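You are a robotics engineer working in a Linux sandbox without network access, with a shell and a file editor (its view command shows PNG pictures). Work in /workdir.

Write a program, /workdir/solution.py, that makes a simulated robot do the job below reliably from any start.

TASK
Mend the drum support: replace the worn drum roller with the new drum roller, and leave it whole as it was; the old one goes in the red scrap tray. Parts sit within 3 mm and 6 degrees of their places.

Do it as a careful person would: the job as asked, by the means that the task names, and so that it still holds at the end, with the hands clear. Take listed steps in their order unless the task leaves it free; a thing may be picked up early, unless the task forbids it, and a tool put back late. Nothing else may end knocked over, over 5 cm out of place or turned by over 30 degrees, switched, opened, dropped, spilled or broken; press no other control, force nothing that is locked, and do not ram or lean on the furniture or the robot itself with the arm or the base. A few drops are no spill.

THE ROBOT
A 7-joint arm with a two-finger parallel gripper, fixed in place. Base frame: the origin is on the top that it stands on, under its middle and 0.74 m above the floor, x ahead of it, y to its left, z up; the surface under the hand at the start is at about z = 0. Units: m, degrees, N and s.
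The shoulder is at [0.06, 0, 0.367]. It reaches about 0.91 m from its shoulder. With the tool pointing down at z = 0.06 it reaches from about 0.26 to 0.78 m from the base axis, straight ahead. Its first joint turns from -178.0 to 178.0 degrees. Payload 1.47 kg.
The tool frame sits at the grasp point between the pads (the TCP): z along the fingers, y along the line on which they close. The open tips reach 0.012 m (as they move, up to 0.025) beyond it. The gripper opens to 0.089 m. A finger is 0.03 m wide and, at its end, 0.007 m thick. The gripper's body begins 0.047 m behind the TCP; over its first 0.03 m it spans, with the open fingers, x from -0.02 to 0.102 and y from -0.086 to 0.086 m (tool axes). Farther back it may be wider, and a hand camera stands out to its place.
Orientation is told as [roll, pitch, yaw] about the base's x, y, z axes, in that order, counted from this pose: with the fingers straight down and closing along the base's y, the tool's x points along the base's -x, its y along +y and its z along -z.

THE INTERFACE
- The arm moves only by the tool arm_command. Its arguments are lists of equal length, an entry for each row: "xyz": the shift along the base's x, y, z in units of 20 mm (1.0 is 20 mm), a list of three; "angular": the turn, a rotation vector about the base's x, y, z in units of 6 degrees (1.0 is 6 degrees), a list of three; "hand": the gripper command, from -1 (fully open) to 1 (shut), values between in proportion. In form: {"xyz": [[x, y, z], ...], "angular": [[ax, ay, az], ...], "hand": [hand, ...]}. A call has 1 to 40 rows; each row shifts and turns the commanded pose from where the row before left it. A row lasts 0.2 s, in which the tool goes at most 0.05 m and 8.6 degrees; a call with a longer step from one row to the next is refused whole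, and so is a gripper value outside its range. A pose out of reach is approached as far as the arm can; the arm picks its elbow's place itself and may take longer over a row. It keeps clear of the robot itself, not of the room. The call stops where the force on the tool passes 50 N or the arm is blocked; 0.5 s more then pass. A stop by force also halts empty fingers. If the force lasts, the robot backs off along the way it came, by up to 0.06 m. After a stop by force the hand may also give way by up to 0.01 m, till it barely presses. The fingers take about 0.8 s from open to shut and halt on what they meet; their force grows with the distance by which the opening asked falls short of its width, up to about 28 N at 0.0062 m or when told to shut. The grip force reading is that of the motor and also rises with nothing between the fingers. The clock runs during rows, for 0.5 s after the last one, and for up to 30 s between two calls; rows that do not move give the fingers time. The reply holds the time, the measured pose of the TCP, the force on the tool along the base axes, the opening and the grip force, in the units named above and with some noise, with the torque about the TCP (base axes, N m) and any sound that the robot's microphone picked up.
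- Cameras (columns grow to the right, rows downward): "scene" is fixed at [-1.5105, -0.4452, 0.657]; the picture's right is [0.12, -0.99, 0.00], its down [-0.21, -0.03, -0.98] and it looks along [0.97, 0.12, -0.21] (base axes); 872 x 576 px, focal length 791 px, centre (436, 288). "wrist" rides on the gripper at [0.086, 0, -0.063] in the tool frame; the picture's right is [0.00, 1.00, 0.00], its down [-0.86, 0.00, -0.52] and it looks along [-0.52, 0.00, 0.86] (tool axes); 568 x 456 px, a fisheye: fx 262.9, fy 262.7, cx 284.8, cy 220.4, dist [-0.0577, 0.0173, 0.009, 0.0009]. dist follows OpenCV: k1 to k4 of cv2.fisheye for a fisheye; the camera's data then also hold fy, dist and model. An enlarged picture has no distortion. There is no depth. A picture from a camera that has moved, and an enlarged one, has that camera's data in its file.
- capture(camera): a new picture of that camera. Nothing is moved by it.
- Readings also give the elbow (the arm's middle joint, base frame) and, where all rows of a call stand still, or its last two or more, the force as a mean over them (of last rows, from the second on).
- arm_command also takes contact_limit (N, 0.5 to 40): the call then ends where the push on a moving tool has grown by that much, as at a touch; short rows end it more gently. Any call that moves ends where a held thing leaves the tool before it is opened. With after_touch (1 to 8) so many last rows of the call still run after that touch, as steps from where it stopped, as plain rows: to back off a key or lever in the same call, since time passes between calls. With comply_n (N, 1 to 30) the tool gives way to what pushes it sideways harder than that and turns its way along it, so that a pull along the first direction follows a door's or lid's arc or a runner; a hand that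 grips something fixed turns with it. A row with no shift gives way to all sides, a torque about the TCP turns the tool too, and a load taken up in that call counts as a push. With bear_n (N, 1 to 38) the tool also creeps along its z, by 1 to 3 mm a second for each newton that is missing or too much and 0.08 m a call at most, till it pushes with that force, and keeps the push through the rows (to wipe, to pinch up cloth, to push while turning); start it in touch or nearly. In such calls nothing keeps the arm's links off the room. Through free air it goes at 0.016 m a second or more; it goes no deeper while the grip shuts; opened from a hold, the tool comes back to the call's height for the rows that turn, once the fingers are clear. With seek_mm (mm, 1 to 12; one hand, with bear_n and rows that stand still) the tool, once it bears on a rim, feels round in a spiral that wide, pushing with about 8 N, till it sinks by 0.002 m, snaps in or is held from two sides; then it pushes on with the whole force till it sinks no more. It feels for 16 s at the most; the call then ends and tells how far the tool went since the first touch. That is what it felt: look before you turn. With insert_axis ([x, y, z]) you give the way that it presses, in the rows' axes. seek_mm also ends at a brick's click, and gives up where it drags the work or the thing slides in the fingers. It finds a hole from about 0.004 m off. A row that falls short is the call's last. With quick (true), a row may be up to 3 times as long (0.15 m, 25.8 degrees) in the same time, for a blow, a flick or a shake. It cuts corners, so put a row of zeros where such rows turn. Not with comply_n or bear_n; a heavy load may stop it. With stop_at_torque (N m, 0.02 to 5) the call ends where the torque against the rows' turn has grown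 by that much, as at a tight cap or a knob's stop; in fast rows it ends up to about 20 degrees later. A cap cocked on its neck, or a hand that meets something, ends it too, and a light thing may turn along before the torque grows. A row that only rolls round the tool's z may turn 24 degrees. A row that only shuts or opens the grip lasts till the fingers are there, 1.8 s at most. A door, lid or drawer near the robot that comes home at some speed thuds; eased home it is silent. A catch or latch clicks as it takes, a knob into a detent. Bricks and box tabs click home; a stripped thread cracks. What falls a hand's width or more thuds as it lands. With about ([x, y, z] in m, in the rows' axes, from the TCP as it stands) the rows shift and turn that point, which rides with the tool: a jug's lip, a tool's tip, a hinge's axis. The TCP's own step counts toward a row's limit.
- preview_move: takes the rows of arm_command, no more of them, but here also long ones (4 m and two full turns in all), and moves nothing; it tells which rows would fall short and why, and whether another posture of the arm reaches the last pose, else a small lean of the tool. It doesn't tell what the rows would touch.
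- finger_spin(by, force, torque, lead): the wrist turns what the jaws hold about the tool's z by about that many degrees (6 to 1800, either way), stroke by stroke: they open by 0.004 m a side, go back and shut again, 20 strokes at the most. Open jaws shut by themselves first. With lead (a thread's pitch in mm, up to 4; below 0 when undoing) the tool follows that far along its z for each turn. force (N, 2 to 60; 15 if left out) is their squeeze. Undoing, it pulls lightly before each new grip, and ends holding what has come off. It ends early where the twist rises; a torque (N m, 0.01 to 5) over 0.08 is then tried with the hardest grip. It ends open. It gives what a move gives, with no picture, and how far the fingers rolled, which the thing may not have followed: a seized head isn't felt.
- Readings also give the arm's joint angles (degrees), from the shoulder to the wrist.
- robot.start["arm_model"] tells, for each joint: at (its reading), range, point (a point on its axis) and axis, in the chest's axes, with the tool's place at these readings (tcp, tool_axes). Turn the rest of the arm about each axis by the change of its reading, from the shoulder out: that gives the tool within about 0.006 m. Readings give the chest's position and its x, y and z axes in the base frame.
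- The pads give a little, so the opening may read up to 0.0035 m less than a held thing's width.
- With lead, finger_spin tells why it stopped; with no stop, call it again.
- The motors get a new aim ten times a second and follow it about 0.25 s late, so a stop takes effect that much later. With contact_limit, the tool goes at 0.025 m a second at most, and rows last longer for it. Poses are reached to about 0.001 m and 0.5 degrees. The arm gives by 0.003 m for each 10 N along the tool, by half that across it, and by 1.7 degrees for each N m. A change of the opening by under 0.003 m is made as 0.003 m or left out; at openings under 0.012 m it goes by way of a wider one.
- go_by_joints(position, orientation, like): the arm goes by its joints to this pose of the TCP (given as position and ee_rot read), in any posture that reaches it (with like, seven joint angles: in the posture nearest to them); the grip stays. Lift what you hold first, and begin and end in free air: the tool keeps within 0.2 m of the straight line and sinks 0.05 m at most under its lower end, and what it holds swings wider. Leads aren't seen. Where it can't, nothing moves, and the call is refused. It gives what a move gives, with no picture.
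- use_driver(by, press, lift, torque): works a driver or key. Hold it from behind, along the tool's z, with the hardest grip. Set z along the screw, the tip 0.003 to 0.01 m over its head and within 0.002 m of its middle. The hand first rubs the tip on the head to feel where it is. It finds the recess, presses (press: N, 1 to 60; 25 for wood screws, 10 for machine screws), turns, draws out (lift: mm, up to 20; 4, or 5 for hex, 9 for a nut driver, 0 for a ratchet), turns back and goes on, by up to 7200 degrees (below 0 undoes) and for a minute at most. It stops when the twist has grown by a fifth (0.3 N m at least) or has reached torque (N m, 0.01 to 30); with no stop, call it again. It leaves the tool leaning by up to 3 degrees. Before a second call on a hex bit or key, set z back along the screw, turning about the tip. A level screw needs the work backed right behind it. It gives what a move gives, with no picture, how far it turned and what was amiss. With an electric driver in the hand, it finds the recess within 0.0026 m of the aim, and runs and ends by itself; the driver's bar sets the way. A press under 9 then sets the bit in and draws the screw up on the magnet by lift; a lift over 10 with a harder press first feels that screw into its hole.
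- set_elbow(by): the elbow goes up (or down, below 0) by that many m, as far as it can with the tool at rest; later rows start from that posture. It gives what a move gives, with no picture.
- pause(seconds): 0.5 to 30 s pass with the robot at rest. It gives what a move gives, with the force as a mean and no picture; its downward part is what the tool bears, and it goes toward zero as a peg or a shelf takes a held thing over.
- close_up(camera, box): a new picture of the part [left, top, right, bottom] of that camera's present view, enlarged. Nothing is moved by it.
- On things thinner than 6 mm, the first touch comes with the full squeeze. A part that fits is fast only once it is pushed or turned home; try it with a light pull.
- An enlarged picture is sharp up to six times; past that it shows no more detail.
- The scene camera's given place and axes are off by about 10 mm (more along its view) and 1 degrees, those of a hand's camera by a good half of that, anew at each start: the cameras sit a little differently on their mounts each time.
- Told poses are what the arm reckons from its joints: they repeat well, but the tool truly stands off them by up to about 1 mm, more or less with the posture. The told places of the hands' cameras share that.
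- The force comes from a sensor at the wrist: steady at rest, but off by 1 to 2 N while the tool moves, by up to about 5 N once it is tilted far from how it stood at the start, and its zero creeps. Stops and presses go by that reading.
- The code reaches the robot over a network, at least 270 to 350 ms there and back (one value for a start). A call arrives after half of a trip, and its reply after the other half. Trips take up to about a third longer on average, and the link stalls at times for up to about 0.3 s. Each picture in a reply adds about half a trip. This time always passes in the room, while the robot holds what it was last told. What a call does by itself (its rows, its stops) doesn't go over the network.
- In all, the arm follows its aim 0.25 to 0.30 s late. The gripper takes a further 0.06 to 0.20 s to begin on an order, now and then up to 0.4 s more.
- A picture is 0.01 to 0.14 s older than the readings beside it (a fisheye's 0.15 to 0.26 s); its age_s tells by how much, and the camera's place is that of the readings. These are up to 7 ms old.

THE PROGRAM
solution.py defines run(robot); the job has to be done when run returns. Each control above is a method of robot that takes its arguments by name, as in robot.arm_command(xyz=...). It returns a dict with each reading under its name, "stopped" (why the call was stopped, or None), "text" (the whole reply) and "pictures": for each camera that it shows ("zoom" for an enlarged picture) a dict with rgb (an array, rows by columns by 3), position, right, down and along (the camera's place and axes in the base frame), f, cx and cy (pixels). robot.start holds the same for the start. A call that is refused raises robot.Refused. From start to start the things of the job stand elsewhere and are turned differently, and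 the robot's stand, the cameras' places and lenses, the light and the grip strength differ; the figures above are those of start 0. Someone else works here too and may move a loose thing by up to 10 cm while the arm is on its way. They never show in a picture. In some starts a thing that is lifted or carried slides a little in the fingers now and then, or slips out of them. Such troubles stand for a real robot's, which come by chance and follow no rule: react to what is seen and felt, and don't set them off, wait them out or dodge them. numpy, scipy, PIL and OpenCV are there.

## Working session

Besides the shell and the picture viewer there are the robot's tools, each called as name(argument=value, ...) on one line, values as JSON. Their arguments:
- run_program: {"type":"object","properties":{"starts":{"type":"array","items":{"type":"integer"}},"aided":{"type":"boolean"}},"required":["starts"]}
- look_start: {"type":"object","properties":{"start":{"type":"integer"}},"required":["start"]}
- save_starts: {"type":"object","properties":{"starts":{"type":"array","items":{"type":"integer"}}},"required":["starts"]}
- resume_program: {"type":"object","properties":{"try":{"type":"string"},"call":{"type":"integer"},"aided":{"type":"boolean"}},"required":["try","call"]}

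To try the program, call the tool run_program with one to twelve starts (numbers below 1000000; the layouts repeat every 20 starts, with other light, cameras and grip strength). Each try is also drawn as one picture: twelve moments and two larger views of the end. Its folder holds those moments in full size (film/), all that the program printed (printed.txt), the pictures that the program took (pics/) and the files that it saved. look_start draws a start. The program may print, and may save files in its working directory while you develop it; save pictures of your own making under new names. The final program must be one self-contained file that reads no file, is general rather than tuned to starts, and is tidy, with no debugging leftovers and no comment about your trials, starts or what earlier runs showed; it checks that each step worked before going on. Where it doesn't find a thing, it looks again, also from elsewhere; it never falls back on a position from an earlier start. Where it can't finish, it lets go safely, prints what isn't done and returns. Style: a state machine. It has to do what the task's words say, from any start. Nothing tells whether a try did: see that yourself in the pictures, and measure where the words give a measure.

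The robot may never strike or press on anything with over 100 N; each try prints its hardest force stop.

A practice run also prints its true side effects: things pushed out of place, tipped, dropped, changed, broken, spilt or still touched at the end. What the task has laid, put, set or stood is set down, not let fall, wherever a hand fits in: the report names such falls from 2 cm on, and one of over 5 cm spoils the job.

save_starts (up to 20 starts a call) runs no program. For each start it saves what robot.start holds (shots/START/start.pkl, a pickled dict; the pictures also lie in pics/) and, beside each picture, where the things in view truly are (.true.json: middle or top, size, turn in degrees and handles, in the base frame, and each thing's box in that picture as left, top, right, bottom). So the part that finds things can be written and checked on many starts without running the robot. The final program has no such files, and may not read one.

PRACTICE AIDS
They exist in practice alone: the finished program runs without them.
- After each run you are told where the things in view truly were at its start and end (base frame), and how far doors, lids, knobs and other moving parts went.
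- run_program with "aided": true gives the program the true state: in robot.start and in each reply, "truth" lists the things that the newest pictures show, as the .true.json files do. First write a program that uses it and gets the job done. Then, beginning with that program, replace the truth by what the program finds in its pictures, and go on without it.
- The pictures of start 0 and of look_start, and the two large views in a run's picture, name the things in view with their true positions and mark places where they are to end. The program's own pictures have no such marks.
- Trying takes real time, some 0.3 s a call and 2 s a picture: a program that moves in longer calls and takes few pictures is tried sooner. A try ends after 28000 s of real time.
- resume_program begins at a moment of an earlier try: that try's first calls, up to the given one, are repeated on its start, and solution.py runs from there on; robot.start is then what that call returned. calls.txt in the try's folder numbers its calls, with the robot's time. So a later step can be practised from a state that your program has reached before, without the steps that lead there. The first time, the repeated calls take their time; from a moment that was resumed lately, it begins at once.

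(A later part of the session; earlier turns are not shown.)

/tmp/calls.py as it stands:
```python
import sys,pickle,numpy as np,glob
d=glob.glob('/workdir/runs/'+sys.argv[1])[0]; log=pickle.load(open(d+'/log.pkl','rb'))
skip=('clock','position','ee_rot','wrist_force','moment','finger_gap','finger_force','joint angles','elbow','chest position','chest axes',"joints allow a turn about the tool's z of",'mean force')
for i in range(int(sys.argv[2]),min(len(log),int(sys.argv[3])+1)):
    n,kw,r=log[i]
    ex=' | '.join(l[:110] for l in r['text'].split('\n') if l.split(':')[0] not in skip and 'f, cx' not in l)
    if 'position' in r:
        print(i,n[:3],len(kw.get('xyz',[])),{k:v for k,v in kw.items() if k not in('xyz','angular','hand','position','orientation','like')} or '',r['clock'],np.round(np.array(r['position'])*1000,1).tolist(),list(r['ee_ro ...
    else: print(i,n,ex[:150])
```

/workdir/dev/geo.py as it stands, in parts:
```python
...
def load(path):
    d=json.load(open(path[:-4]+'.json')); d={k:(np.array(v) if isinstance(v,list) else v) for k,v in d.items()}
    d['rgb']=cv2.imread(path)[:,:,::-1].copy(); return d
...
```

```bash
cd /workdir && python /tmp/calls.py 015_start1 230 240 j | cut -c1-330; python - <<'E'
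import pickle
log=pickle.load(open('/workdir/runs/015_start1/log.pkl','rb'))
for i in (237,238,260): print(log[i][2]['text'][:900]); print(len(log[i][1]['xyz']))
E
sed -n '/def choose_grip/,/out of reach/p' src_v1/50_job.py; grep -n "def reaches" -A6 src_v1/40_arm.py; grep -n "def reach_tilt" -A4 src_v1/*.py
```

```text
230 arm 8  399.9 [65.7, -227.8, 330.1] [-0.3, 0.1, 91.1] F [-0.1, 0.0, -0.4] gap 0.0799 0.0 [-175, 54, 127, 140, 139, -82, -118] 
231 arm 15  403.7 [332.3, -489.4, 329.7] [-0.3, 32.4, 118.7] F [-0.4, -0.3, -0.1] gap 0.0799 0.0 [-112, 48, 88, 100, 106, -60, -127] 
232 capture taken
233 close_up 
234 arm 7  407.8 [449.9, -402.5, 330.5] [-0.1, 32.4, 133.8] F [-0.3, 0.0, -0.3] gap 0.0799 0.0 [-97, 48, 87, 100, 106, -60, -127] 
235 close_up 
236 preview_move would fall short: row 1, 2, 3, 4, 5 (row 1: the arm is stretched; short by 0.043 m and 2.0 degrees; another po
237 preview_move would fall short: row 1, 2, 3, 4, 5 (row 1: the arm is stretched; short by 0.045 m and 4.0 degrees; another po
238 preview_move would fall short: row 1, 2, 3, 4, 5 (row 1: the arm is stretched; short by 0.046 m and 2.0 degrees; another po
239 preview_move would fall short: row 1, 2, 3, 4, 5 (row 1: the arm is stretched; short by 0.042 m and 2.0 degrees; another po
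240 preview_move would fall short: row 2, 3, 4, 5, 6 (row 2: the arm is stretched; short by 0.129 m and 14.0 degrees; another p
would fall short: row 1, 2, 3, 4, 5 (row 1: the arm is stretched; short by 0.045 m and 4.0 degrees; another posture of the arm reaches the last pose)
5
would fall short: row 1, 2, 3, 4, 5 (row 1: the arm is stretched; short by 0.046 m and 2.0 degrees; another posture of the arm reaches the last pose)
5
would fall short: row 1, 2, 3, 4, 5 (row 1: the arm is stretched; short by 0.076 m and 6.0 degrees; another posture of the arm reaches the last pose)
5
    def choose_grip(self):
        """The handiest yaw and tilt that the arm can reach and that leave the hand room."""
        part, place = self.part, self.part.pose[:3, 3]
        azimuth, tilt = polar(place)[0], reach_tilt(place)
        if self.goal is State.SCRAP:
            tilt = max(tilt, reach_tilt(self.tray[:3, 3]) - 7)
        wanted = azimuth if part.shape is NEW_ROLLER or reach_tilt(place) else self.yaw
        yaws = heading(part.pose[:, 0]) + np.array([0, 180]) if part.shape.period else wanted + spread(96, 12)

        def cost(grip):
            room = self.clearance(apply(self.grip_pose(*grip), hand_points(self.opening())))
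            return abs(wrap(grip[0] - wanted)) / 40 + abs(grip[1] - tilt) / 8 + 2000 * max(0.0, 0.002 - room)

        grips = [(yaw, tilt + extra) for yaw in yaws for extra in (0, 8, -10, -20) if abs(wrap(yaw - azimuth)) < 130]
        for grip in sorted(grips, key=cost)[:30]:
            if self.arm.reaches(self.raised(self.grip_pose(*grip), CLEAR), self.grip_pose(*grip)):
                return grip
        raise Setback("it is out of reach")
121:    def reaches(self, over, target):
122-        poses = route(self.aim, over, 0.1)[::3] + route(over, target, 0.03)
123-        return "every row is in reach" in self.robot.preview_move(**rows_of(poses, self.hand))["text"]
124-
125-    def set_gap(self, gap):
126-        self.held_width = None
127-        self.hand = float(np.clip(1 - 2 * gap / FULL_GAP, -1, 1))
src_v1/50_job.py:48:def reach_tilt(point):
src_v1/50_job.py-49-    """The outward tilt that the hand needs to reach this point on the bench."""
src_v1/50_job.py-50-    return float(np.clip((polar(point)[1] - 0.69) / 0.0033, 0, 40))
src_v1/50_job.py-51-
src_v1/50_job.py-52-
```

```bash
cd /workdir && python - <<'E'
import pickle,glob,numpy as np
for run in ('015_start1','015_start4','015_start5','014_start30'):
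    log=pickle.load(open(f'/workdir/runs/{run}/log.pkl','rb'))
    last=None; print(run)
    for i,(n,kw,r) in enumerate(log):
        if 'joint angles' in r:
            j=np.round(r['joint angles']).astype(int)
            if last is None or abs(j[2]-last[2])>12 or abs(j[4]-last[4])>25:
                print(' ',i,n[:3],j.tolist(),np.round(np.array(r['position'])*1000).tolist(),r['ee_rot'],np.round(r['elbow'],2)); last=j
E
python - <<'E'
import pickle
d=pickle.load(open('/workdir/shots/0/start.pkl','rb'))
import pprint; pprint.pprint(d['arm_model'])
E
```

```text
015_start1
  0 sta [-69, -16, 5, 128, 2, 68, 115] [234.0, -351.0, 359.0] [0.0, 0.0, 0.0] [0.05 0.03 0.66]
  2 go_ [-40, -29, -24, 140, -16, 54, 12] [212.0, -360.0, 360.0] [-0.1, 13.3, 112.8] [-0.03  0.05  0.65]
  7 arm [-28, 2, -40, 138, 2, 40, -87] [215.0, -387.0, 200.0] [0.1, 0.0, -162.8] [ 0.09 -0.05  0.66]
  18 arm [-38, 31, -26, 123, 26, 31, -30] [266.0, -443.0, 91.0] [0.1, 0.1, 127.3] [ 0.2  -0.14  0.59]
  33 arm [-28, 5, -40, 155, 10, 22, -25] [176.0, -324.0, 118.0] [-0.2, -0.2, 127.6] [ 0.1  -0.06  0.66]
  41 arm [-26, 17, -17, 155, 32, 10, -21] [268.0, -251.0, 58.0] [-0.1, -0.1, 127.1] [ 0.17 -0.07  0.63]
  43 arm [-17, -33, -29, 143, -16, 68, 18] [268.0, -250.0, 330.0] [-0.1, 0.0, 126.5] [-0.06  0.01  0.64]
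  51 arm [7, 7, -57, 156, 18, 21, -14] [258.0, -269.0, 113.0] [0.0, -0.1, 127.6] [ 0.13 -0.04  0.65]
  52 arm [-11, 20, -33, 152, 46, 15, -36] [258.0, -270.0, 62.0] [-0.1, -0.1, 127.6] [ 0.19 -0.06  0.63]
  58 arm [13, 6, -63, 157, 15, 21, -11] [259.0, -269.0, 117.0] [0.3, 0.2, 127.2] [ 0.12 -0.03  0.66]
  60 arm [-63, 43, 20, 159, 4, -74, -15] [377.0, -290.0, 119.0] [0.2, 53.2, 137.9] [ 0.18 -0.2   0.55]
  62 arm [-58, -24, 6, 168, -27, -20, 22] [377.0, -291.0, 330.0] [0.2, 53.3, 137.7] [0.03 0.06 0.66]
  63 arm [-12, -23, -29, 140, -16, 48, 12] [365.0, -279.0, 330.0] [-0.3, 13.3, 137.4] [-0.02 -0.01  0.65]
  70 arm [-10, 12, -24, 146, 12, 23, 9] [376.0, -222.0, 112.0] [0.1, 0.2, 127.5] [ 0.16 -0.04  0.64]
  74 arm [-20, 29, -10, 142, 26, 10, -2] [377.0, -223.0, 27.0] [0.2, 0.1, 127.5] [ 0.23 -0.07  0.6 ]
  77 arm [-9, 11, -24, 146, 11, 24, 9] [377.0, -222.0, 118.0] [-0.1, -0.2, 127.5] [ 0.16 -0.04  0.65]
  81 arm [-27, 70, -11, 140, 4, -89, 15] [394.0, -291.0, 29.0] [0.0, 60.2, 138.7] [ 0.32 -0.14  0.42]
  97 arm [-43, 28, 2, 132, -2, 21, 0] [400.0, -298.0, 63.0] [-0.2, -0.2, 140.3] [ 0.19 -0.12  0.6 ]
  139 arm [-89, 65, 44, 154, 2, -82, -46] [397.0, -296.0, 122.0] [0.4, 60.1, 139.4] [ 0.1  -0.28  0.46]
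  146 arm [-78, 57, 59, 100, 122, -58, -124] [403.0, -300.0, 113.0] [-0.1, 0.5, 127.7] [ 0.16 -0.24  0.5 ]
  163 arm [-83, 39, 46, 144, 105, -28, -98] [242.0, -215.0, 30.0] [0.2, -1.0, 127.6] [ 0.12 -0.21  0.57]
  169 arm [-103, 33, 67, 142, 126, -38, -120] [241.0, -216.0, 113.0] [0.2, -0.9, 127.6] [ 0.07 -0.18  0.6 ]
  181 arm [-69, 76, 54, 74, 117, -62, -133] [439.0, -348.0, 28.0] [-0.3, -0.3, 127.2] [ 0.21 -0.26  0.41]
  204 arm [-61, 59, 44, 33, 144, -95, -166] [398.0, -416.0, 331.0] [-0.2, -0.2, 127.8] [ 0.22 -0.22  0.48]
  205 arm [-175, 46, 116, 129, 138, -79, -126] [40.0, -279.0, 330.0] [0.3, 0.1, 86.1] [-0.13 -0.06  0.59]
  211 arm [-99, 59, 82, 71, 122, -94, -156] [267.0, -443.0, 329.0] [0.1, -0.6, 127.2] [ 0.07 -0.26  0.51]
  212 arm [-102, 71, 68, 89, 111, -70, -147] [267.0, -442.0, 106.0] [0.2, 0.2, 127.6] [ 0.05 -0.29  0.45]
  220 arm [-164, 37, 94, 156, 121, -44, -111] [67.0, -228.0, 141.0] [0.1, 0.5, 91.5] [-0.09 -0.1   0.6 ]
  222 arm [-142, 34, 68, 159, 102, -32, -92] [66.0, -228.0, 71.0] [0.1, 0.1, 91.1] [-0.05 -0.15  0.6 ]
  230 arm [-175, 54, 127, 140, 139, -82, -118] [66.0, -228.0, 330.0] [-0.3, 0.1, 91.1] [-0.15 -0.06  0.56]
  231 arm [-112, 48, 88, 100, 106, -60, -127] [332.0, -489.0, 330.0] [-0.3, 32.4, 118.7] [ 0.02 -0.22  0.56]
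015_start4
  0 sta [79, -16, 4, 136, 1, 59, -98] [106.0, 379.0, 308.0] [0.1, 0.0, -0.1] [ 0.05 -0.03  0.66]
  7 arm [15, 13, 19, 124, -6, 44, -76] [462.0, 268.0, 200.0] [-0.1, -0.1, -65.3] [0.17 0.05 0.64]
  9 arm [30, 13, 4, 124, -1, 44, 60] [462.0, 268.0, 200.0] [0.2, 0.0, 154.6] [0.16 0.06 0.64]
  28 arm [37, 3, 24, 117, -2, 47, 1] [326.0, 463.0, 330.0] [0.1, 13.2, -119.8] [0.1  0.06 0.66]
  41 arm [9, 38, 40, 123, 19, 7, -75] [420.0, 444.0, 120.0] [0.5, 31.7, -85.5] [0.27 0.07 0.57]
  50 arm [25, 40, 32, 66, -20, 80, 10] [517.0, 451.0, 329.0] [0.2, 0.1, -135.2] [0.25 0.12 0.56]
  74 arm [34, 50, 14, 81, -14, 51, 56] [521.0, 448.0, 114.0] [-0.1, 0.0, 176.6] [0.27 0.15 0.52]
  82 arm [23, 54, 32, 80, -32, 54, -31] [513.0, 455.0, 113.0] [0.3, -0.1, -86.9] [0.29 0.13 0.5 ]
  91 arm [37, 48, 11, 150, 0, -76, -9] [378.0, 358.0, 120.0] [-0.5, 59.9, -131.7] [0.25 0.16 0.53]
  98 arm [4, 34, 45, 122, -39, 38, -17] [384.0, 367.0, 113.0] [0.0, 0.4, -87.4] [0.25 0.05 0.59]
  117 arm [11, 58, 35, 149, 1, -77, -34] [381.0, 356.0, 116.0] [0.3, 60.1, -130.9] [0.32 0.08 0.49]
  124 arm [50, 14, -17, 142, 10, 26, -19] [406.0, 219.0, 118.0] [-0.1, 0.1, -135.4] [0.15 0.08 0.64]
  185 arm [34, -44, -24, 150, -17, 71, 16] [339.0, 27.0, 330.0] [-0.4, 1.1, -174.6] [-0.07 -0.11  0.61]
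  189 arm [52, 37, -17, 107, 16, 39, -20] [511.0, 326.0, 105.0] [0.2, -0.1, -135.0] [0.2  0.16 0.57]
  197 arm [29, -26, -32, 176, -28, 30, 18] [289.0, 25.0, 139.0] [0.3, -0.2, -173.4] [-0.   -0.07  0.65]
  199 arm [82, -33, -104, 170, -89, 32, 57] [273.0, 23.0, 70.0] [-0.1, 0.2, -173.5] [ 0.09 -0.18  0.6 ]
  201 arm [94, -39, -118, 166, -100, 35, 66] [272.0, 22.0, 41.0] [0.3, -0.1, -173.4] [ 0.12 -0.2   0.58]
  207 arm [54, -69, -32, 156, -30, 89, 35] [272.0, 23.0, 330.0] [0.4, 0.2, -173.6] [-0.07 -0.22  0.51]
  208 arm [105, -15, -54, 130, -18, 47, 13] [372.0, 353.0, 330.0] [0.0, 13.4, -131.7] [ 0.11 -0.03  0.66]
  214 arm [101, 8, -57, 111, 8, 65, 78] [398.0, 361.0, 330.0] [-0.1, -0.4, 142.3] [0.09 0.08 0.65]
  215 arm [86, 32, -39, 121, 34, 37, 61] [398.0, 360.0, 112.0] [0.0, 0.1, 142.5] [0.11 0.19 0.59]
  224 arm [101, 8, -57, 111, 7, 65, 79] [398.0, 360.0, 330.0] [0.3, 0.1, 141.9] [0.09 0.08 0.65]
  232 arm [92, 34, -39, 120, 34, 38, 57] [361.0, 400.0, 113.0] [0.2, 0.3, 152.7] [0.09 0.2  0.59]
  241 arm [73, 58, -29, 118, -9, -52, 29] [472.0, 497.0, 119.0] [0.2, 59.8, -129.2] [0.16 0.25 0.49]
  248 arm [36, 54, 21, 76, -20, 54, 16] [480.0, 505.0, 113.0] [-0.3, 0.0, -135.5] [0.26 0.17 0.5 ]
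  256 arm [30, 3, 36, 123, -3, 30, 2] [294.0, 508.0, 331.0] [0.1, 24.7, -114.6] [0.09 0.05 0.66]
  260 arm [35, 54, 22, 76, -22, 54, 12] [480.0, 503.0, 113.0] [-0.1, 0.2, -130.5] [0.27 0.17 0.5 ]
  269 arm [87, 57, -34, 127, -8, -58, 33] [381.0, 512.0, 122.0] [-0.4, 59.7, -122.5] [0.1  0.27 0.49]
  276 arm [43, 44, 18, 92, -18, 46, 24] [386.0, 517.0, 113.0] [-0.1, 0.2, -135.3] [0.23 0.18 0.54]
  323 arm [25, 43, 4, 130, -19, -26, 1] [510.0, 324.0, 54.0] [-1.0, 33.7, -134.3] [0.27 0.1  0.55]
  352 arm [40, 17, 18, 138, -11, 26, 22] [279.0, 367.0, 113.0] [-0.2, 0.2, -134.8] [0.15 0.1  0.63]
015_start5
  0 sta [87, -45, -61, 134, -40, 76, -134] [423.0, 80.0, 318.0] [0.0, -0.1, 0.0] [ 0.1  -0.19  0.59]
  2 go_ [15, -34, 20, 144, 15, 56, -12] [349.0, 223.0, 359.0] [0.0, 13.2, -142.3] [-0.06 -0.02  0.64]
  18 arm [11, 6, 27, 160, -12, 14, 38] [295.0, 208.0, 92.0] [-0.1, -0.1, -168.5] [0.13 0.04 0.65]
  23 arm [5, 12, 8, 163, -22, 5, 24] [335.0, 94.0, 60.0] [0.2, 0.0, -168.8] [0.17 0.02 0.64]
  32 arm [-12, -4, 32, 165, 9, 19, 1] [335.0, 93.0, 113.0] [-0.8, -0.6, -168.8] [0.09 0.02 0.66]
  33 arm [3, 21, 28, 132, -21, 30, 35] [443.0, 238.0, 117.0] [0.3, 0.2, -168.1] [0.21 0.03 0.62]
  43 arm [-2, 31, 15, 135, -32, 17, 29] [467.0, 122.0, 37.0] [1.2, 0.4, -168.2] [0.25 0.01 0.59]
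  51 arm [2, 12, 32, 147, -16, 23, 35] [369.0, 223.0, 113.0] [-0.1, 0.0, -168.2] [0.16 0.03 0.64]
  59 arm [-14, 19, 14, 151, -26, 11, 13] [409.0, 34.0, 57.0] [0.2, -0.2, -168.1] [ 0.2  -0.02  0.63]
  68 arm [-23, 6, 27, 154, -9, 21, 0] [408.0, 32.0, 113.0] [0.2, 0.0, -168.0] [ 0.14 -0.01  0.65]
  69 arm [-2, 1, 43, 161, -2, 19, 31] [295.0, 208.0, 113.0] [0.2, -0.1, -168.0] [0.1  0.03 0.66]
  72 arm [9, 14, 25, 159, -32, 10, 52] [294.0, 207.0, 68.0] [-0.3, -0.1, -168.1] [0.17 0.04 0.64]
  75 arm [-5, -1, 47, 161, 4, 19, 27] [294.0, 206.0, 117.0] [-0.3, -0.1, -168.0] [0.09 0.04 0.66]
  76 arm [-17, 6, 33, 154, -7, 22, 11] [393.0, 105.0, 117.0] [-0.3, -0.1, -168.1] [0.14 0.01 0.65]
  77 arm [-10, 20, 20, 151, -33, 12, 30] [393.0, 106.0, 57.0] [-0.3, -0.1, -168.1] [ 0.21 -0.01  0.62]
  85 arm [-20, -29, 33, 139, 17, 66, -9] [392.0, 106.0, 330.0] [-0.3, 0.1, -168.1] [-0.03  0.06  0.64]
  86 arm [-19, 4, 46, 121, -6, 33, 4] [565.0, 243.0, 330.0] [0.0, 23.0, -154.4] [0.13 0.02 0.66]
  92 arm [-4, -41, 38, 144, 25, 71, 7] [295.0, 208.0, 329.0] [0.2, 0.5, -168.3] [-0.1   0.04  0.62]
  93 arm [-26, 6, 64, 160, -17, 18, 41] [296.0, 206.0, 105.0] [0.0, -0.4, -168.1] [0.13 0.02 0.66]
  97 arm [3, 22, 26, 154, -57, 12, 72] [294.0, 207.0, 45.0] [0.0, -0.4, -168.0] [0.21 0.03 0.62]
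  100 arm [-33, -4, 77, 161, 12, 21, 21] [294.0, 208.0, 119.0] [0.1, -0.3, -167.9] [0.08 0.05 0.66]
  101 arm [-1, 56, 39, 75, -36, 61, 18] [656.0, 269.0, 140.0] [-0.3, -0.3, -155.8] [0.33 0.03 0.5 ]
  112 arm [33, -53, 40, 148, 32, 79, -32] [86.0, 279.0, 330.0] [-0.1, 0.2, -95.2] [-0.14 -0.09  0.57]
  121 arm [96, 10, 0, 170, -20, -1, 26] [7.0, 244.0, 56.0] [-0.1, -0.1, -89.8] [0.05 0.1  0.65]
  128 arm [84, -6, 20, 166, 5, 21, 8] [-1.0, 283.0, 123.0] [0.3, 0.0, -88.8] [0.04 0.02 0.66]
  129 arm [46, -12, 2, 171, 0, 21, 36] [236.0, 191.0, 124.0] [0.4, 0.1, -167.9] [ 0.05 -0.    0.66]
  151 arm [31, 4, -13, 154, 2, 22, 5] [392.0, 104.0, 119.0] [0.4, 0.0, -168.1] [0.13 0.03 0.65]
  152 arm [45, -10, 3, 171, 1, 19, 35] [236.0, 191.0, 119.0] [0.3, 0.0, -168.1] [0.06 0.   0.67]
  186 arm [20, 6, -14, 154, 5, 20, -10] [409.0, 32.0, 113.0] [-0.2, 0.1, -168.2] [0.14 0.02 0.65]
  194 arm [47, -13, 7, 166, 4, 27, 38] [233.0, 229.0, 148.0] [-0.1, -0.1, -167.9] [ 0.05 -0.01  0.66]
  222 arm [29, -30, -9, 148, -6, 48, 5] [410.0, 122.0, 329.0] [-0.2, 13.2, -160.7] [-0.02 -0.06  0.65]
  268 arm [42, 7, -3, 171, 20, 2, -57] [268.0, 139.0, 65.0] [-0.2, 0.2, -103.7] [0.13 0.06 0.65]
  272 arm [29, 20, 10, 169, 19, -9, -57] [262.0, 138.0, 26.0] [-0.8, 0.0, -103.3] [0.19 0.08 0.62]
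  275 arm [50, -4, -17, 166, -3, 19, -41] [301.0, 161.0, 117.0] [-0.2, 0.3, -103.9] [0.09 0.01 0.66]
  277 arm [61, 7, -28, 154, 101, 11, -117] [382.0, 164.0, 118.0] [-0.1, 23.2, -127.3] [0.12 0.06 0.65]
  279 arm [24, -36, -2, 156, 16, 42, -41] [382.0, 163.0, 330.0] [-0.1, 23.1, -127.3] [-0.06 -0.06  0.63]
  280 arm [13, -39, 12, 154, 10, 52, -9] [358.0, 146.0, 330.0] [0.0, 13.2, -153.7] [-0.08 -0.02  0.63]
  291 arm [14, 22, -1, 159, -17, -1, 18] [352.0, 86.0, 27.0] [0.2, 0.0, -168.2] [0.22 0.04 0.62]
  294 arm [1, -2, 16, 163, 1, 19, 4] [351.0, 86.0, 117.0] [0.2, 0.3, -168.1] [0.1  0.01 0.66]
  296 arm [43, 52, -26, 151, -2, -79, 23] [512.0, 126.0, 119.0] [-0.2, 60.0, -164.4] [0.27 0.16 0.51]
  303 arm [-7, 26, 22, 126, -19, 32, 18] [524.0, 131.0, 113.0] [0.3, 0.2, -168.2] [ 0.23 -0.    0.61]
  308 arm [6, 22, 8, 128, -6, 30, 80] [518.0, 116.0, 114.0] [0.0, 0.3, 118.5] [0.22 0.02 0.62]
  313 arm [-7, 25, 22, 126, -18, 32, 14] [520.0, 131.0, 113.0] [0.2, 0.0, -164.9] [ 0.23 -0.    0.61]
  322 arm [46, 53, -30, 150, -3, -78, 26] [516.0, 128.0, 122.0] [0.0, 60.1, -164.0] [0.26 0.17 0.51]
  329 arm [-13, 26, 28, 126, -22, 32, 20] [523.0, 130.0, 114.0] [-0.2, 0.2, -168.1] [ 0.23 -0.01  0.61]
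  337 arm [9, -13, 46, 170, 27, 21, 18] [236.0, 191.0, 119.0] [0.3, 0.0, -168.5] [0.02 0.03 0.66]
  341 arm [-8, 2, 48, 161, -6, 18, 35] [295.0, 208.0, 109.0] [0.3, 0.0, -169.0] [0.11 0.03 0.66]
  350 arm [3, -32, 38, 154, 24, 54, 10] [293.0, 207.0, 250.0] [-0.3, 0.2, -167.9] [-0.06  0.03  0.64]
014_start30
  0 sta [38, -7, -8, 122, -1, 65, -150] [439.0, 215.0, 341.0] [-0.1, 0.0, 0.0] [0.08 0.   0.66]
  40 arm [52, 8, 8, 148, -3, 24, 24] [246.0, 327.0, 119.0] [0.1, 0.0, -141.9] [0.11 0.08 0.65]
  127 arm [52, -62, -18, 159, -17, 82, 20] [244.0, 91.0, 330.0] [0.4, 0.4, -154.5] [-0.07 -0.2   0.55]
  128 arm [72, 0, -32, 132, 0, 14, 0] [492.0, 357.0, 330.0] [0.0, 34.4, -140.3] [0.1  0.03 0.66]
  135 arm [51, 67, -14, 64, 27, 18, -16] [655.0, 531.0, 110.0] [0.1, 33.2, -138.3] [0.25 0.22 0.43]
  143 arm [18, 17, 30, 165, 21, -35, -15] [357.0, 263.0, 129.0] [0.2, 33.1, -141.4] [0.17 0.06 0.63]
  158 arm [79, 42, -30, 101, 28, 45, -4] [412.0, 455.0, 113.0] [0.3, -0.1, -141.9] [0.13 0.22 0.56]
  190 arm [89, -15, -43, 164, -21, 29, 27] [246.0, 228.0, 148.0] [-0.2, 0.0, -142.0] [ 0.1  -0.04  0.66]
  192 arm [86, 20, -42, 138, 28, 30, -18] [378.0, 277.0, 118.0] [-0.2, 0.0, -142.0] [0.11 0.14 0.63]
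  203 arm [95, 23, -28, 145, 38, 18, -6] [247.0, 328.0, 63.0] [0.0, 0.0, -141.9] [0.07 0.16 0.62]
  209 arm [107, 12, -44, 148, 19, 25, 8] [247.0, 327.0, 120.0] [0.0, 0.0, -141.9] [0.07 0.1  0.65]
  210 arm [94, -10, -58, 166, -22, 21, 21] [266.0, 194.0, 120.0] [-0.5, -0.2, -142.3] [ 0.11 -0.02  0.66]
  212 arm [101, 8, -56, 154, 17, 23, -8] [321.0, 232.0, 120.0] [0.2, 0.1, -142.1] [0.09 0.08 0.65]
  216 arm [91, 15, -43, 152, 33, 20, -20] [321.0, 232.0, 94.0] [-0.5, 0.2, -142.2] [0.09 0.11 0.64]
  229 arm [83, 46, -29, 112, 41, 32, -12] [366.0, 419.0, 30.0] [-0.2, 0.0, -141.9] [0.11 0.24 0.54]
  233 arm [86, 22, -42, 135, 29, 31, -18] [384.0, 287.0, 119.0] [0.0, -0.2, -141.9] [0.11 0.14 0.62]
{'at': [50.13, 2.32, 5.75, 105.79, -0.27, 71.89, -124.0],
 'axis': [[0.0, 0.0, 1.0],
          [-0.7675, 0.641, 0.0],
          [0.026, 0.0311, 0.9992],
          [-0.8278, 0.561, 0.0041],
          [0.5322, 0.7875, -0.3107],
          [-0.8286, 0.5598, -0.0005],
          [0.0005, -0.0002, -1.0]],
 'point': [[0.06, 0.0, 0.0],
           [0.06, 0.0, 0.0],
           [0.0676, 0.0091, 0.2928],
           [0.097, 0.0525, 0.2907],
           [0.2931, 0.342, 0.2579],
           [0.2931, 0.342, 0.2579],
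           [0.3357, 0.405, 0.1609]],
 'range': [[-175.0, 175.0],
           [-116.0, 118.0],
           [-175.0, 175.0],
           [-3.0, 181.0],
           [-175.0, 175.0],
           [-95.0, 178.0],
           [-175.0, 175.0]],
 'slides': [False, False, False, False, False, False, False],
 'tcp': [0.3357, 0.405, 0.0111],
 'tool_axes': [[-1.0, 0.0006, -0.0005],
               [0.0006, 1.0, -0.0002],
               [0.0005, -0.0002, -1.0]]}
```

```bash
cd /workdir && cut -c1-170 runs/015_start2/notes.txt | sed 's/np.float64//g' | sed -n 5,200p | grep -v -e " tug " -e " down " -e " check "
```

```text
15 grip cap of the roller's axle ((-0.1994598256441198), (0.0), (0.0)) 0
17 locate cap of the roller's axle [-0.4, -0.3, 0.4] [0.0, 0.0, -0.0] 0.7743
20 grasp cap of the roller's axle 0.0256 [-0.2, -0.1, 0.4]
24 !! cap of the roller's axle, park: let go on purpose
29 first 0.0259 [0.5414, 0.006, 0.0083] 178.7 0.9238
31 second 0.0259 [0.5426, 0.0055, 0.0102] 179.3 0.9508 6.236e-05
32 grip cap of the roller's axle ((4.253800111014803), (0.0), 0.006) 0
36 locate cap of the roller's axle [6.0, -14.2, 0.3] [-0.0, -0.0, -0.0] 0
36 !! cap of the roller's axle, locate: it is not where it was expected
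41 first 0.0259 [0.6081, 0.0381, 0.0073] 179.9 0.9271
43 second 0.0259 [0.6089, 0.0377, 0.0102] 179.2 0.9703 5.189e-05
44 grip cap of the roller's axle ((-8.13936502037884), (0.0), 0.006) 0
48 locate cap of the roller's axle [1.1, 0.5, -0.1] [-0.0, 0.0, -0.0] 0.9766
51 grasp cap of the roller's axle 0.0256 [-0.1, -0.1, -0.1]
55 !! cap of the roller's axle, right: let go on purpose
60 first 0.0259 [0.6502, -0.0415, 0.0052] 179.8 0.972
62 second 0.0259 [0.6494, -0.0404, 0.01] 179.4 0.9703 -0.0001099
63 grip cap of the roller's axle ((-13.083598831409454), (0.0), 0.006) 0
67 locate cap of the roller's axle [-0.5, 0.5, -0.2] [0.0, -0.0, 0.0] 0.9604
70 grasp cap of the roller's axle 0.0256 [-0.4, 0.0, 0.0]
76 right cap of the roller's axle [593.4, -54.9, 0.0] [0.0, 0.0, -3.8] 0 2.547e-05
80 grip cap of the roller's axle ((-7.549516567451064e-15), (0.0), (0.0)) 0
83 locate cap of the roller's axle [3.3, -4.9, 8.1] [-88.8, 22.0, 132.1] 0.4324
83 !! cap of the roller's axle, locate: it is not where it was expected
88 first 0.0259 [0.5782, -0.0535, 0.0113] 75.88 0.8623
90 second 0.0259 [0.5772, -0.0529, 0.0109] 77.14 0.7961 -0.001993
91 grip cap of the roller's axle (0, (0.0), 0.006) 0
95 locate cap of the roller's axle [-1.4, 0.5, 1.0] [0.0, 0.0, -0.0] 0.9452
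98 grasp cap of the roller's axle 0.0256 [0.1, 0.1, 0.4]
104 right cap of the roller's axle [659.0, 31.2, 0.0] [0.0, 0.0, -3.8] 0 0.0008441
108 grip cap of the roller's axle ((-7.549516567451064e-15), (0.0), (0.0)) 0
111 locate cap of the roller's axle [-6.8, -2.1, 0.6] [0.0, 0.0, 0.0] 0.9622
112 grip cap of the roller's axle ((-7.549516567451064e-15), (0.0), (0.0)) 0
116 locate cap of the roller's axle [0.3, 0.3, 0.3] [0.0, 0.0, 0.0] 0.9517
119 grasp cap of the roller's axle 0.0256 [-0.2, -0.1, 0.3]
122 !! cap of the roller's axle, park: it slipped out of the fingers
127 first 0.0259 [0.4967, -0.6075, 0.0378] 11.99 1
129 second 0.0259 [0.5272, -0.4893, 0.1073] 81.14 0.4554 0.09494
132 first 0.0259 [0.5441, -0.5891, 0.051] 2.278 1
134 second 0.0259 [0.5355, -0.484, 0.1085] 84.1 0.5949 0.09607
137 first 0.0259 [0.5236, -0.5642, 0.0352] 11.21 1
139 second 0.0259 [0.531, -0.4828, 0.1083] 81.2 0.5247 0.09587
141 first 0.0259 [0.2474, -0.5768, 0.0794] 92.83 0.6126
143 second 0.0259 [0.1813, -0.6579, 0.0152] 170.2 0.1762 0.003324
146 first 0.0259 [0.5071, -0.5612, 0.0394] 10.15 0.8933
148 second 0.0259 [0.5292, -0.4841, 0.1104] 83.04 0.3969 0.09805
150 first 0.0259 [0.1012, 0.8497, 0.0083] 88.47 0
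153 first 0.0259 [0.515, -0.5681, 0.0566] 8.097 1
155 second 0.0259 [0.5292, -0.4846, 0.1094] 77.77 0.5111 0.09656
157 first 0.0259 [0.0144, 0.8867, 0.012] 0 0
162 first 0.0259 [0.7688, 0.1818, 0.049] 79.99 0.4693
164 second 0.0259 [0.7924, 0.1733, 0.0046] 77.93 0 -0.008256
166 first 0.0259 [0.5208, -0.6316, 0.0495] 9.276 1
168 second 0.0259 [0.5331, -0.491, 0.1091] 70.18 0.6528 0.09551
168 !! cap of the roller's axle, locate: it was not found
170 grip cap of the pulley's axle ((-0.1994598256441198), (0.0), (0.0)) 0
174 locate cap of the pulley's axle [-0.4, 0.6, 0.4] [0.0, 0.0, -0.0] 0.8892
177 grasp cap of the pulley's axle 0.0256 [-0.3, 0.2, 0.4]
182 gauge cap of the pulley's axle [-0.2, 0.2, -0.3] [0.3, 0.1, 0.0] 0.8953 0.8953 0.8812
189 grip keeper bar (0, (0.0), (0.0)) 0.004986
192 locate keeper bar [-0.7, 0.4, 0.6] [0.0, 0.0, 0.3] 0.8023
195 grasp keeper bar 0.028 [0.1, 0.1, 0.4]
200 gauge keeper bar [-0.3, -0.4, -0.2] [-0.3, -0.0, -0.2] 0.8095 0.8095 0.8095
207 grip spacer ((-0.1994598256441198), (0.0), (0.0)) 0
210 locate spacer [-0.8, 0.7, 0.9] [0.0, 0.0, -0.0] 0.8191
213 grasp spacer 0.024 [0.0, 0.0, 0.3]
218 gauge spacer [0.0, -0.4, -0.1] [0.6, -0.4, 0.0] 0.8511 0.8511 0.8507
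228 first 0.14 [0.1952, -0.2133, 0.016] 0.9401 0.8335
230 second 0.14 [0.1943, -0.2098, 0.0114] 0.2229 0.8594 -0.003965
231 grip worn roller ((-0.1994598256441198), (0.0), (0.0)) 0
235 locate worn roller [-1.1, 0.3, -0.0] [0.0, 0.0, -0.0] 0.7665
238 grasp worn roller 0.058 [-0.3, 0.2, 0.2]
241 !! worn roller, scrap: let go on purpose
246 first 0.058 [0.2132, -0.2448, 0.0149] 4.515 0.7346
248 second 0.058 [0.2138, -0.2448, 0.0166] 0.5104 0.7064 0.004473
249 grip worn roller ((-2.496755830814344), (0.0), (0.0)) 2.051
253 locate worn roller [0.8, 0.3, -0.4] [-0.0, 0.0, -0.0] 0.8402
255 !! worn roller, grasp: the fingers met something on their way down
257 grip worn roller ((-2.496755830814344), (0.0), (0.0)) 5.837
260 locate worn roller [-0.1, 0.3, 0.1] [0.0, 0.0, -0.0] 0.8588
262 !! worn roller, grasp: the fingers met something on their way down
264 grip worn roller ((21.503244169185656), (-10.0), -0.009) 5.369
268 locate worn roller [-0.0, -0.2, 0.2] [-0.0, 0.0, -0.0] 0.8868
270 !! worn roller, grasp: the fingers met something on their way down
272 grip worn roller ((57.503244169185656), (0.0), -0.009) 7.387
276 locate worn roller [0.1, 0.1, -0.1] [-0.0, 0.0, 0.0] 0.8878
278 !! worn roller, grasp: the fingers met something on their way down
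280 grip worn roller ((81.50324416918565), (0.0), (0.0)) 8.501
284 locate worn roller [-1.2, 1.3, 0.2] [-0.0, 0.0, -0.0] 0.8844
286 !! worn roller, grasp: the fingers met something on their way down
288 grip worn roller ((-62.496755830814344), (0.0), (0.0)) 7.791
291 locate worn roller [-1.6, 0.4, -0.5] [-0.0, 0.0, -0.0] 0.8524
293 !! worn roller, grasp: the fingers met something on their way down
295 grip worn roller ((21.503244169185656), (8.0), (0.005866666666666666)) 8.496
299 locate worn roller [0.3, -0.3, 0.3] [-0.0, 0.0, -0.0] 0.9103
301 !! worn roller, grasp: the fingers met something on their way down
301 !! Not done: scrap the worn roller
301 !! Not done: take off the cap of the roller's axle
301 !! Not done: fit the new roller
301 !! Not done: fit the spacer
301 !! Not done: fit the keeper bar
301 !! Not done: fit the cap of the pulley's axle
301 !! Not done: fit the cap of the roller's axle
```

View /workdir/runs/015_start2/film.png

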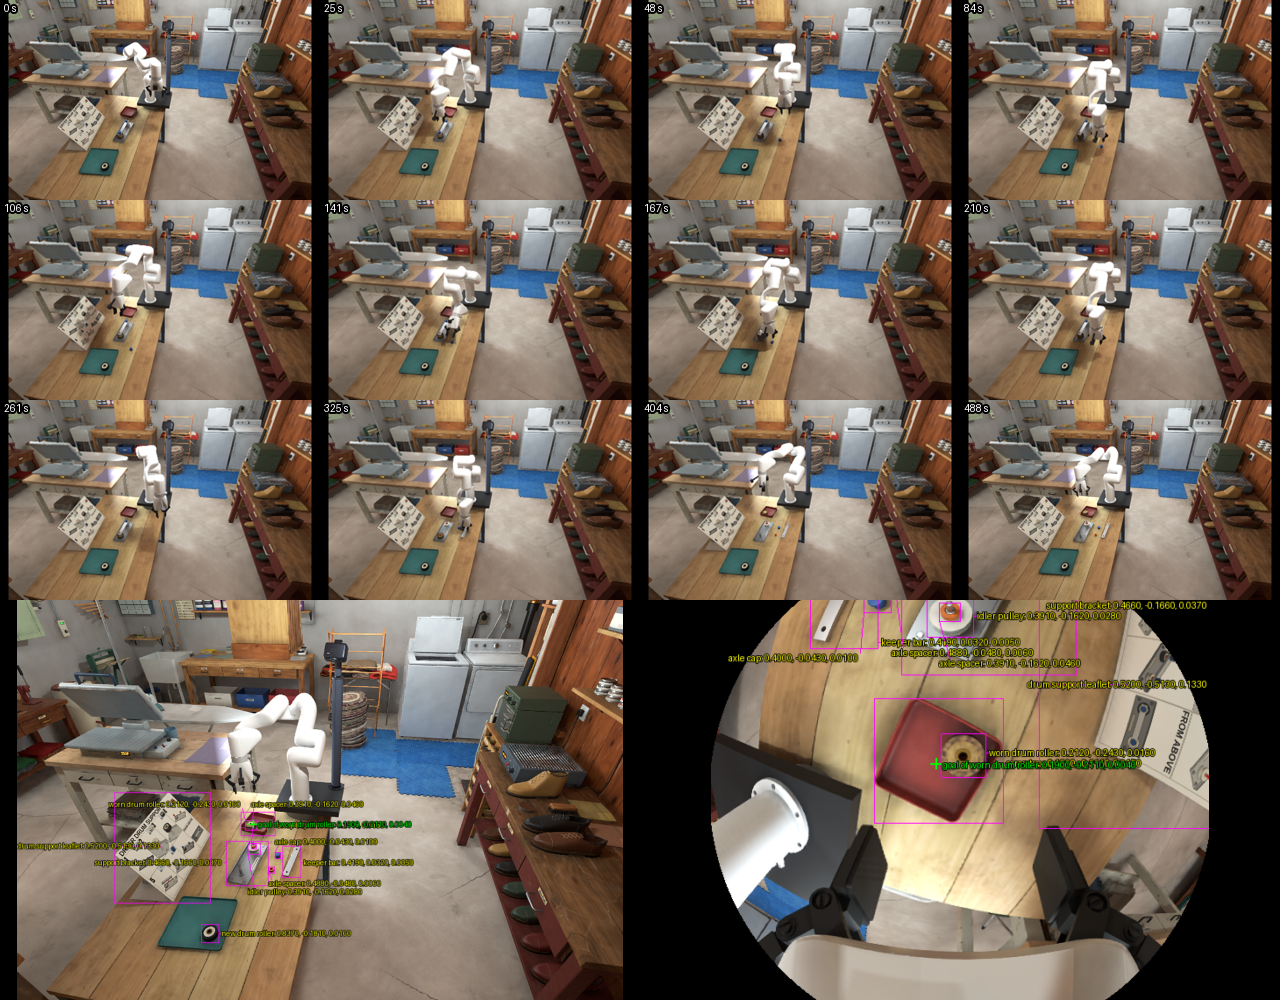

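```bash
cd /workdir && cut -c1-170 runs/015_start4/notes.txt | sed 's/np.float64//g' | sed -n 5,200p | grep -v -e " tug " -e " down " -e " check " -e " pin " -e " insert " | sed "s/cap of the roller's axle/capR/;s/cap of the pulley's axle/capP/" | head -90; python /tmp/calls.py 015_start4 54 59 | cut -c1-300
```

```text
15 grip capR ((-0.2303936982944066), (0.0), (0.0)) 0
17 locate capR [-0.1, -0.6, 0.1] [0.0, 0.0, -0.0] 0.787
20 grasp capR 0.0255 [0.0, 0.0, 0.2]
23 !! capR, park: let go on purpose
28 first 0.0259 [0.3926, 0.4402, 0.0131] 78.4 0.9402
30 second 0.0259 [0.3931, 0.4412, 0.0119] 79.2 0.96 -0.0008
31 grip capR (0, (0.0), 0.006) 0
35 locate capR [-0.1, 0.2, 0.9] [0.0, -0.0, -0.0] 0.9044
38 grasp capR 0.0255 [-0.2, -0.3, 0.1]
42 !! capR, right: let go on purpose
47 first 0.0259 [0.5145, 0.4478, 0.008] 179.6 0.9245
49 second 0.0259 [0.5129, 0.4476, 0.0101] 178.5 0.8722 -0.0001866
50 grip capR ((36.15479934422369), (0.0), 0.006) 0
54 locate capR [-1.2, 0.7, -0.3] [0.0, 0.0, -0.0] 0.8924
56 !! capR, grasp: the fingers met something on their way down
58 grip capR ((12.15479934422369), (0.0), 0.006) 0.6
61 locate capR [-0.3, -0.2, 0.1] [0.0, 0.0, -0.0] 0.8317
63 !! capR, grasp: the fingers met something on their way down
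65 grip capR ((60.15479934422369), (0.0), 0.006) 0.6
69 locate capR [0.3, 0.1, -0.0] [0.0, -0.0, 0.0] 0.9356
71 !! capR, grasp: the fingers met something on their way down
73 grip capR ((-11.84520065577631), (0.0), 0.006) 1.2
77 locate capR [-0.2, -0.4, 0.1] [0.0, 0.0, -0.0] 0.9434
79 !! capR, grasp: the fingers met something on their way down
81 grip capR ((84.15479934422368), (0.0), 0.006) 1.2
85 locate capR [0.4, 0.2, 0.0] [0.0, -0.0, -0.0] 0.946
88 grasp capR 0.026 [0.0, 0.0, 0.2]
94 right capR [384.1, 367.9, 0.0] [0.0, 0.0, 44.7] 0 0.0003493
98 grip capR ((48.00000000000002), (0.0), (0.0)) 1.2
101 locate capR [-15.2, 6.2, -3.6] [-6.1, 7.8, 3.9] 0.4865
102 grip capR ((43.65686511333767), (0.0), (0.0)) 1.2
106 locate capR [-12.8, -1.0, 12.3] [-1.3, 70.2, 13.1] 0.9708
107 grip capR (90, (0.0), 0.006) 2.25
111 locate capR [0.1, 0.1, -0.6] [-0.0, -0.0, 0.0] 0.94
114 grasp capR 0.0199 [-0.2, -0.3, 0.3]
120 right capR [384.1, 367.9, 0.0] [0.0, 0.0, 44.7] 0 0.0003927
124 grip capP ((-0.2303936982944066), (0.0), (0.0)) 0
126 locate capP [-0.0, 1.0, -0.0] [0.0, 0.0, -0.0] 0.7401
129 grasp capP 0.0255 [-0.4, 0.1, 0.3]
134 gauge capP [-0.2, 0.2, 0.1] [0.0, -0.2, -0.0] 0.8611 0.8611 0.8821
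141 grip keeper bar (0, (0.0), (0.0)) 0.00576
144 locate keeper bar [-0.2, 0.7, -0.2] [0.0, 0.0, 0.3] 0.7902
147 grasp keeper bar 0.028 [-0.1, -0.2, 0.1]
152 gauge keeper bar [0.2, 0.1, 0.1] [-0.2, 0.1, 0.3] 0.8825 0.8825 0.8825
159 grip spacer ((-0.2303936982944066), (0.0), (0.0)) 0
162 locate spacer [-0.4, 0.5, 0.9] [0.0, 0.0, -0.0] 0.8121
165 grasp spacer 0.0241 [0.1, -0.3, 0.1]
170 gauge spacer [0.8, -0.1, 0.2] [-0.2, -0.4, 0.0] 0.8428 0.8428 0.8659
171 !! spacer, park: it did not come to rest where it should
175 gauge spacer [-0.5, 0.1, -0.1] [-0.3, -0.1, -0.0] 0.8739 0.8739 0.8802
185 first 0.14 [0.2543, 0.0226, 0.0168] 0.2382 0.8269
187 second 0.14 [0.2516, 0.0201, 0.0102] 0.03618 0.8491 -0.004814
188 grip worn roller ((-0.2303936982944066), (0.0), (0.0)) 0
192 locate worn roller [-0.7, 0.4, -0.2] [0.0, 0.0, -0.0] 0.7036
195 grasp worn roller 0.058 [-0.3, -0.1, 0.3]
199 tray 0 [-2.0, 1.0, -2.5] [0.0, 0.0, -0.1] 0.4882
201 gauge worn roller [0.1, -0.2, 0.6] [0.1, 0.2, -0.0] 0.9244 0.9244 0.9245
211 first 0.0259 [0.3876, 0.3676, 0.0125] 78.88 0.9253
213 second 0.0259 [0.3882, 0.368, 0.0121] 75.75 0.6582 -0.0009639
214 grip capR (0, (0.0), 0.006) 0
218 locate capR [-0.5, -0.3, -0.6] [0.0, 0.0, -0.0] 0.9334
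221 grasp capR 0.0255 [0.2, -0.2, 0.2]
223 !! capR, lift: let go on purpose
228 first 0.0259 [0.3551, 0.4023, 0.0094] 178.5 0.9241
230 second 0.0259 [0.3561, 0.403, 0.0104] 179.3 0.9327 0.0003034
231 grip capR ((-34.446548462451005), (0.0), 0.006) 1.8
235 locate capR [0.6, 0.8, 0.6] [0.0, -0.0, -0.0] 0.9311
238 grasp capR 0.026 [0.0, -0.3, 0.0]
244 right capR [479.8, 505.7, 0.0] [0.0, 0.0, 44.7] 0 0.0002271
248 grip capR ((2.1316282072803006e-14), (0.0), (0.0)) 0
251 locate capR [-5.0, 7.9, 12.0] [45.6, 66.5, -84.0] 0.4476
251 !! capR, locate: it is not where it was expected
256 first 0.0259 [0.4701, 0.4935, 0.0236] 77 0.7089
258 second 0.0259 [0.4717, 0.4945, 0.0115] 80.15 0.9407 -0.001018
259 grip capR (0, (0.0), 0.006) 0
263 locate capR [-1.6, 1.6, -0.4] [-0.0, -0.0, 0.0] 0.8841
266 grasp capR 0.0255 [-0.2, -0.2, 0.3]
272 right capR [384.4, 516.4, 0.0] [0.0, 0.0, 44.7] 0 0.001974
276 grip capR ((2.1316282072803006e-14), (0.0), (0.0)) 0
279 locate capR [-8.5, 1.6, 0.4] [0.0, 0.0, -0.0] 0.9953
280 grip capR ((2.1316282072803006e-14), (0.0), (0.0)) 0
284 locate capR [-0.2, 0.1, 0.0] [0.0, 0.0, -0.0] 0.9728
287 grasp capR 0.0255 [0.1, -0.4, 0.1]
292 gauge capR [0.3, -0.2, -0.1] [-0.0, -0.3, 0.0] 0.8684 0.8684 0.8562
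302 first 0.058 [0.6902, 0.4849, 0.0148] 0.951 0.8135
304 second 0.058 [0.689, 0.4851, 0.0125] 0.7417 0.7665 0.0003947
305 grip new roller ((37.06386991742616), (31.6157091432969), (0.011)) 0
309 locate new roller [0.5, 0.0, 3.8] [-0.4, 0.5, 0.0] 0.6281
312 grasp new roller 0.058 [0.2, 0.1, -0.4]
318 gauge new roller [-0.2, -0.2, -0.0] [-0.8, 0.6, -0.0] 0.8946 0.8946 0.8946
54 arm 1  101.1 [518.5, 452.8, 62.9] [0.2, -0.1, -135.2] F [0.1, -0.2, -0.1] gap 0.0479 0.0  
55 arm 9 {'contact_limit': 6} 103.8 [518.5, 453.0, 37.4] [0.2, -0.1, -135.1] F [-0.4, 0.3, 1.5] gap 0.0479 0.0  stopped in row 9: the force on the tool changed by as much as was asked; the commanded pose now lies on the ro
56 arm 1  104.9 [518.7, 452.8, 37.6] [0.1, 0.1, -135.4] F [0.2, -0.8, 1.5] gap 0.0484 1.1  
57 preview_move every row is in reach
58 arm 3  106.9 [517.1, 451.5, 111.3] [-0.1, 0.0, -135.3] F [-0.3, -0.3, -0.7] gap 0.0479 0.1  
59 arm 6  109.0 [521.1, 451.6, 64.2] [-0.3, 0.2, -159.4] F [-0.2, 0.0, 0.1] gap 0.0479 0.0  
```

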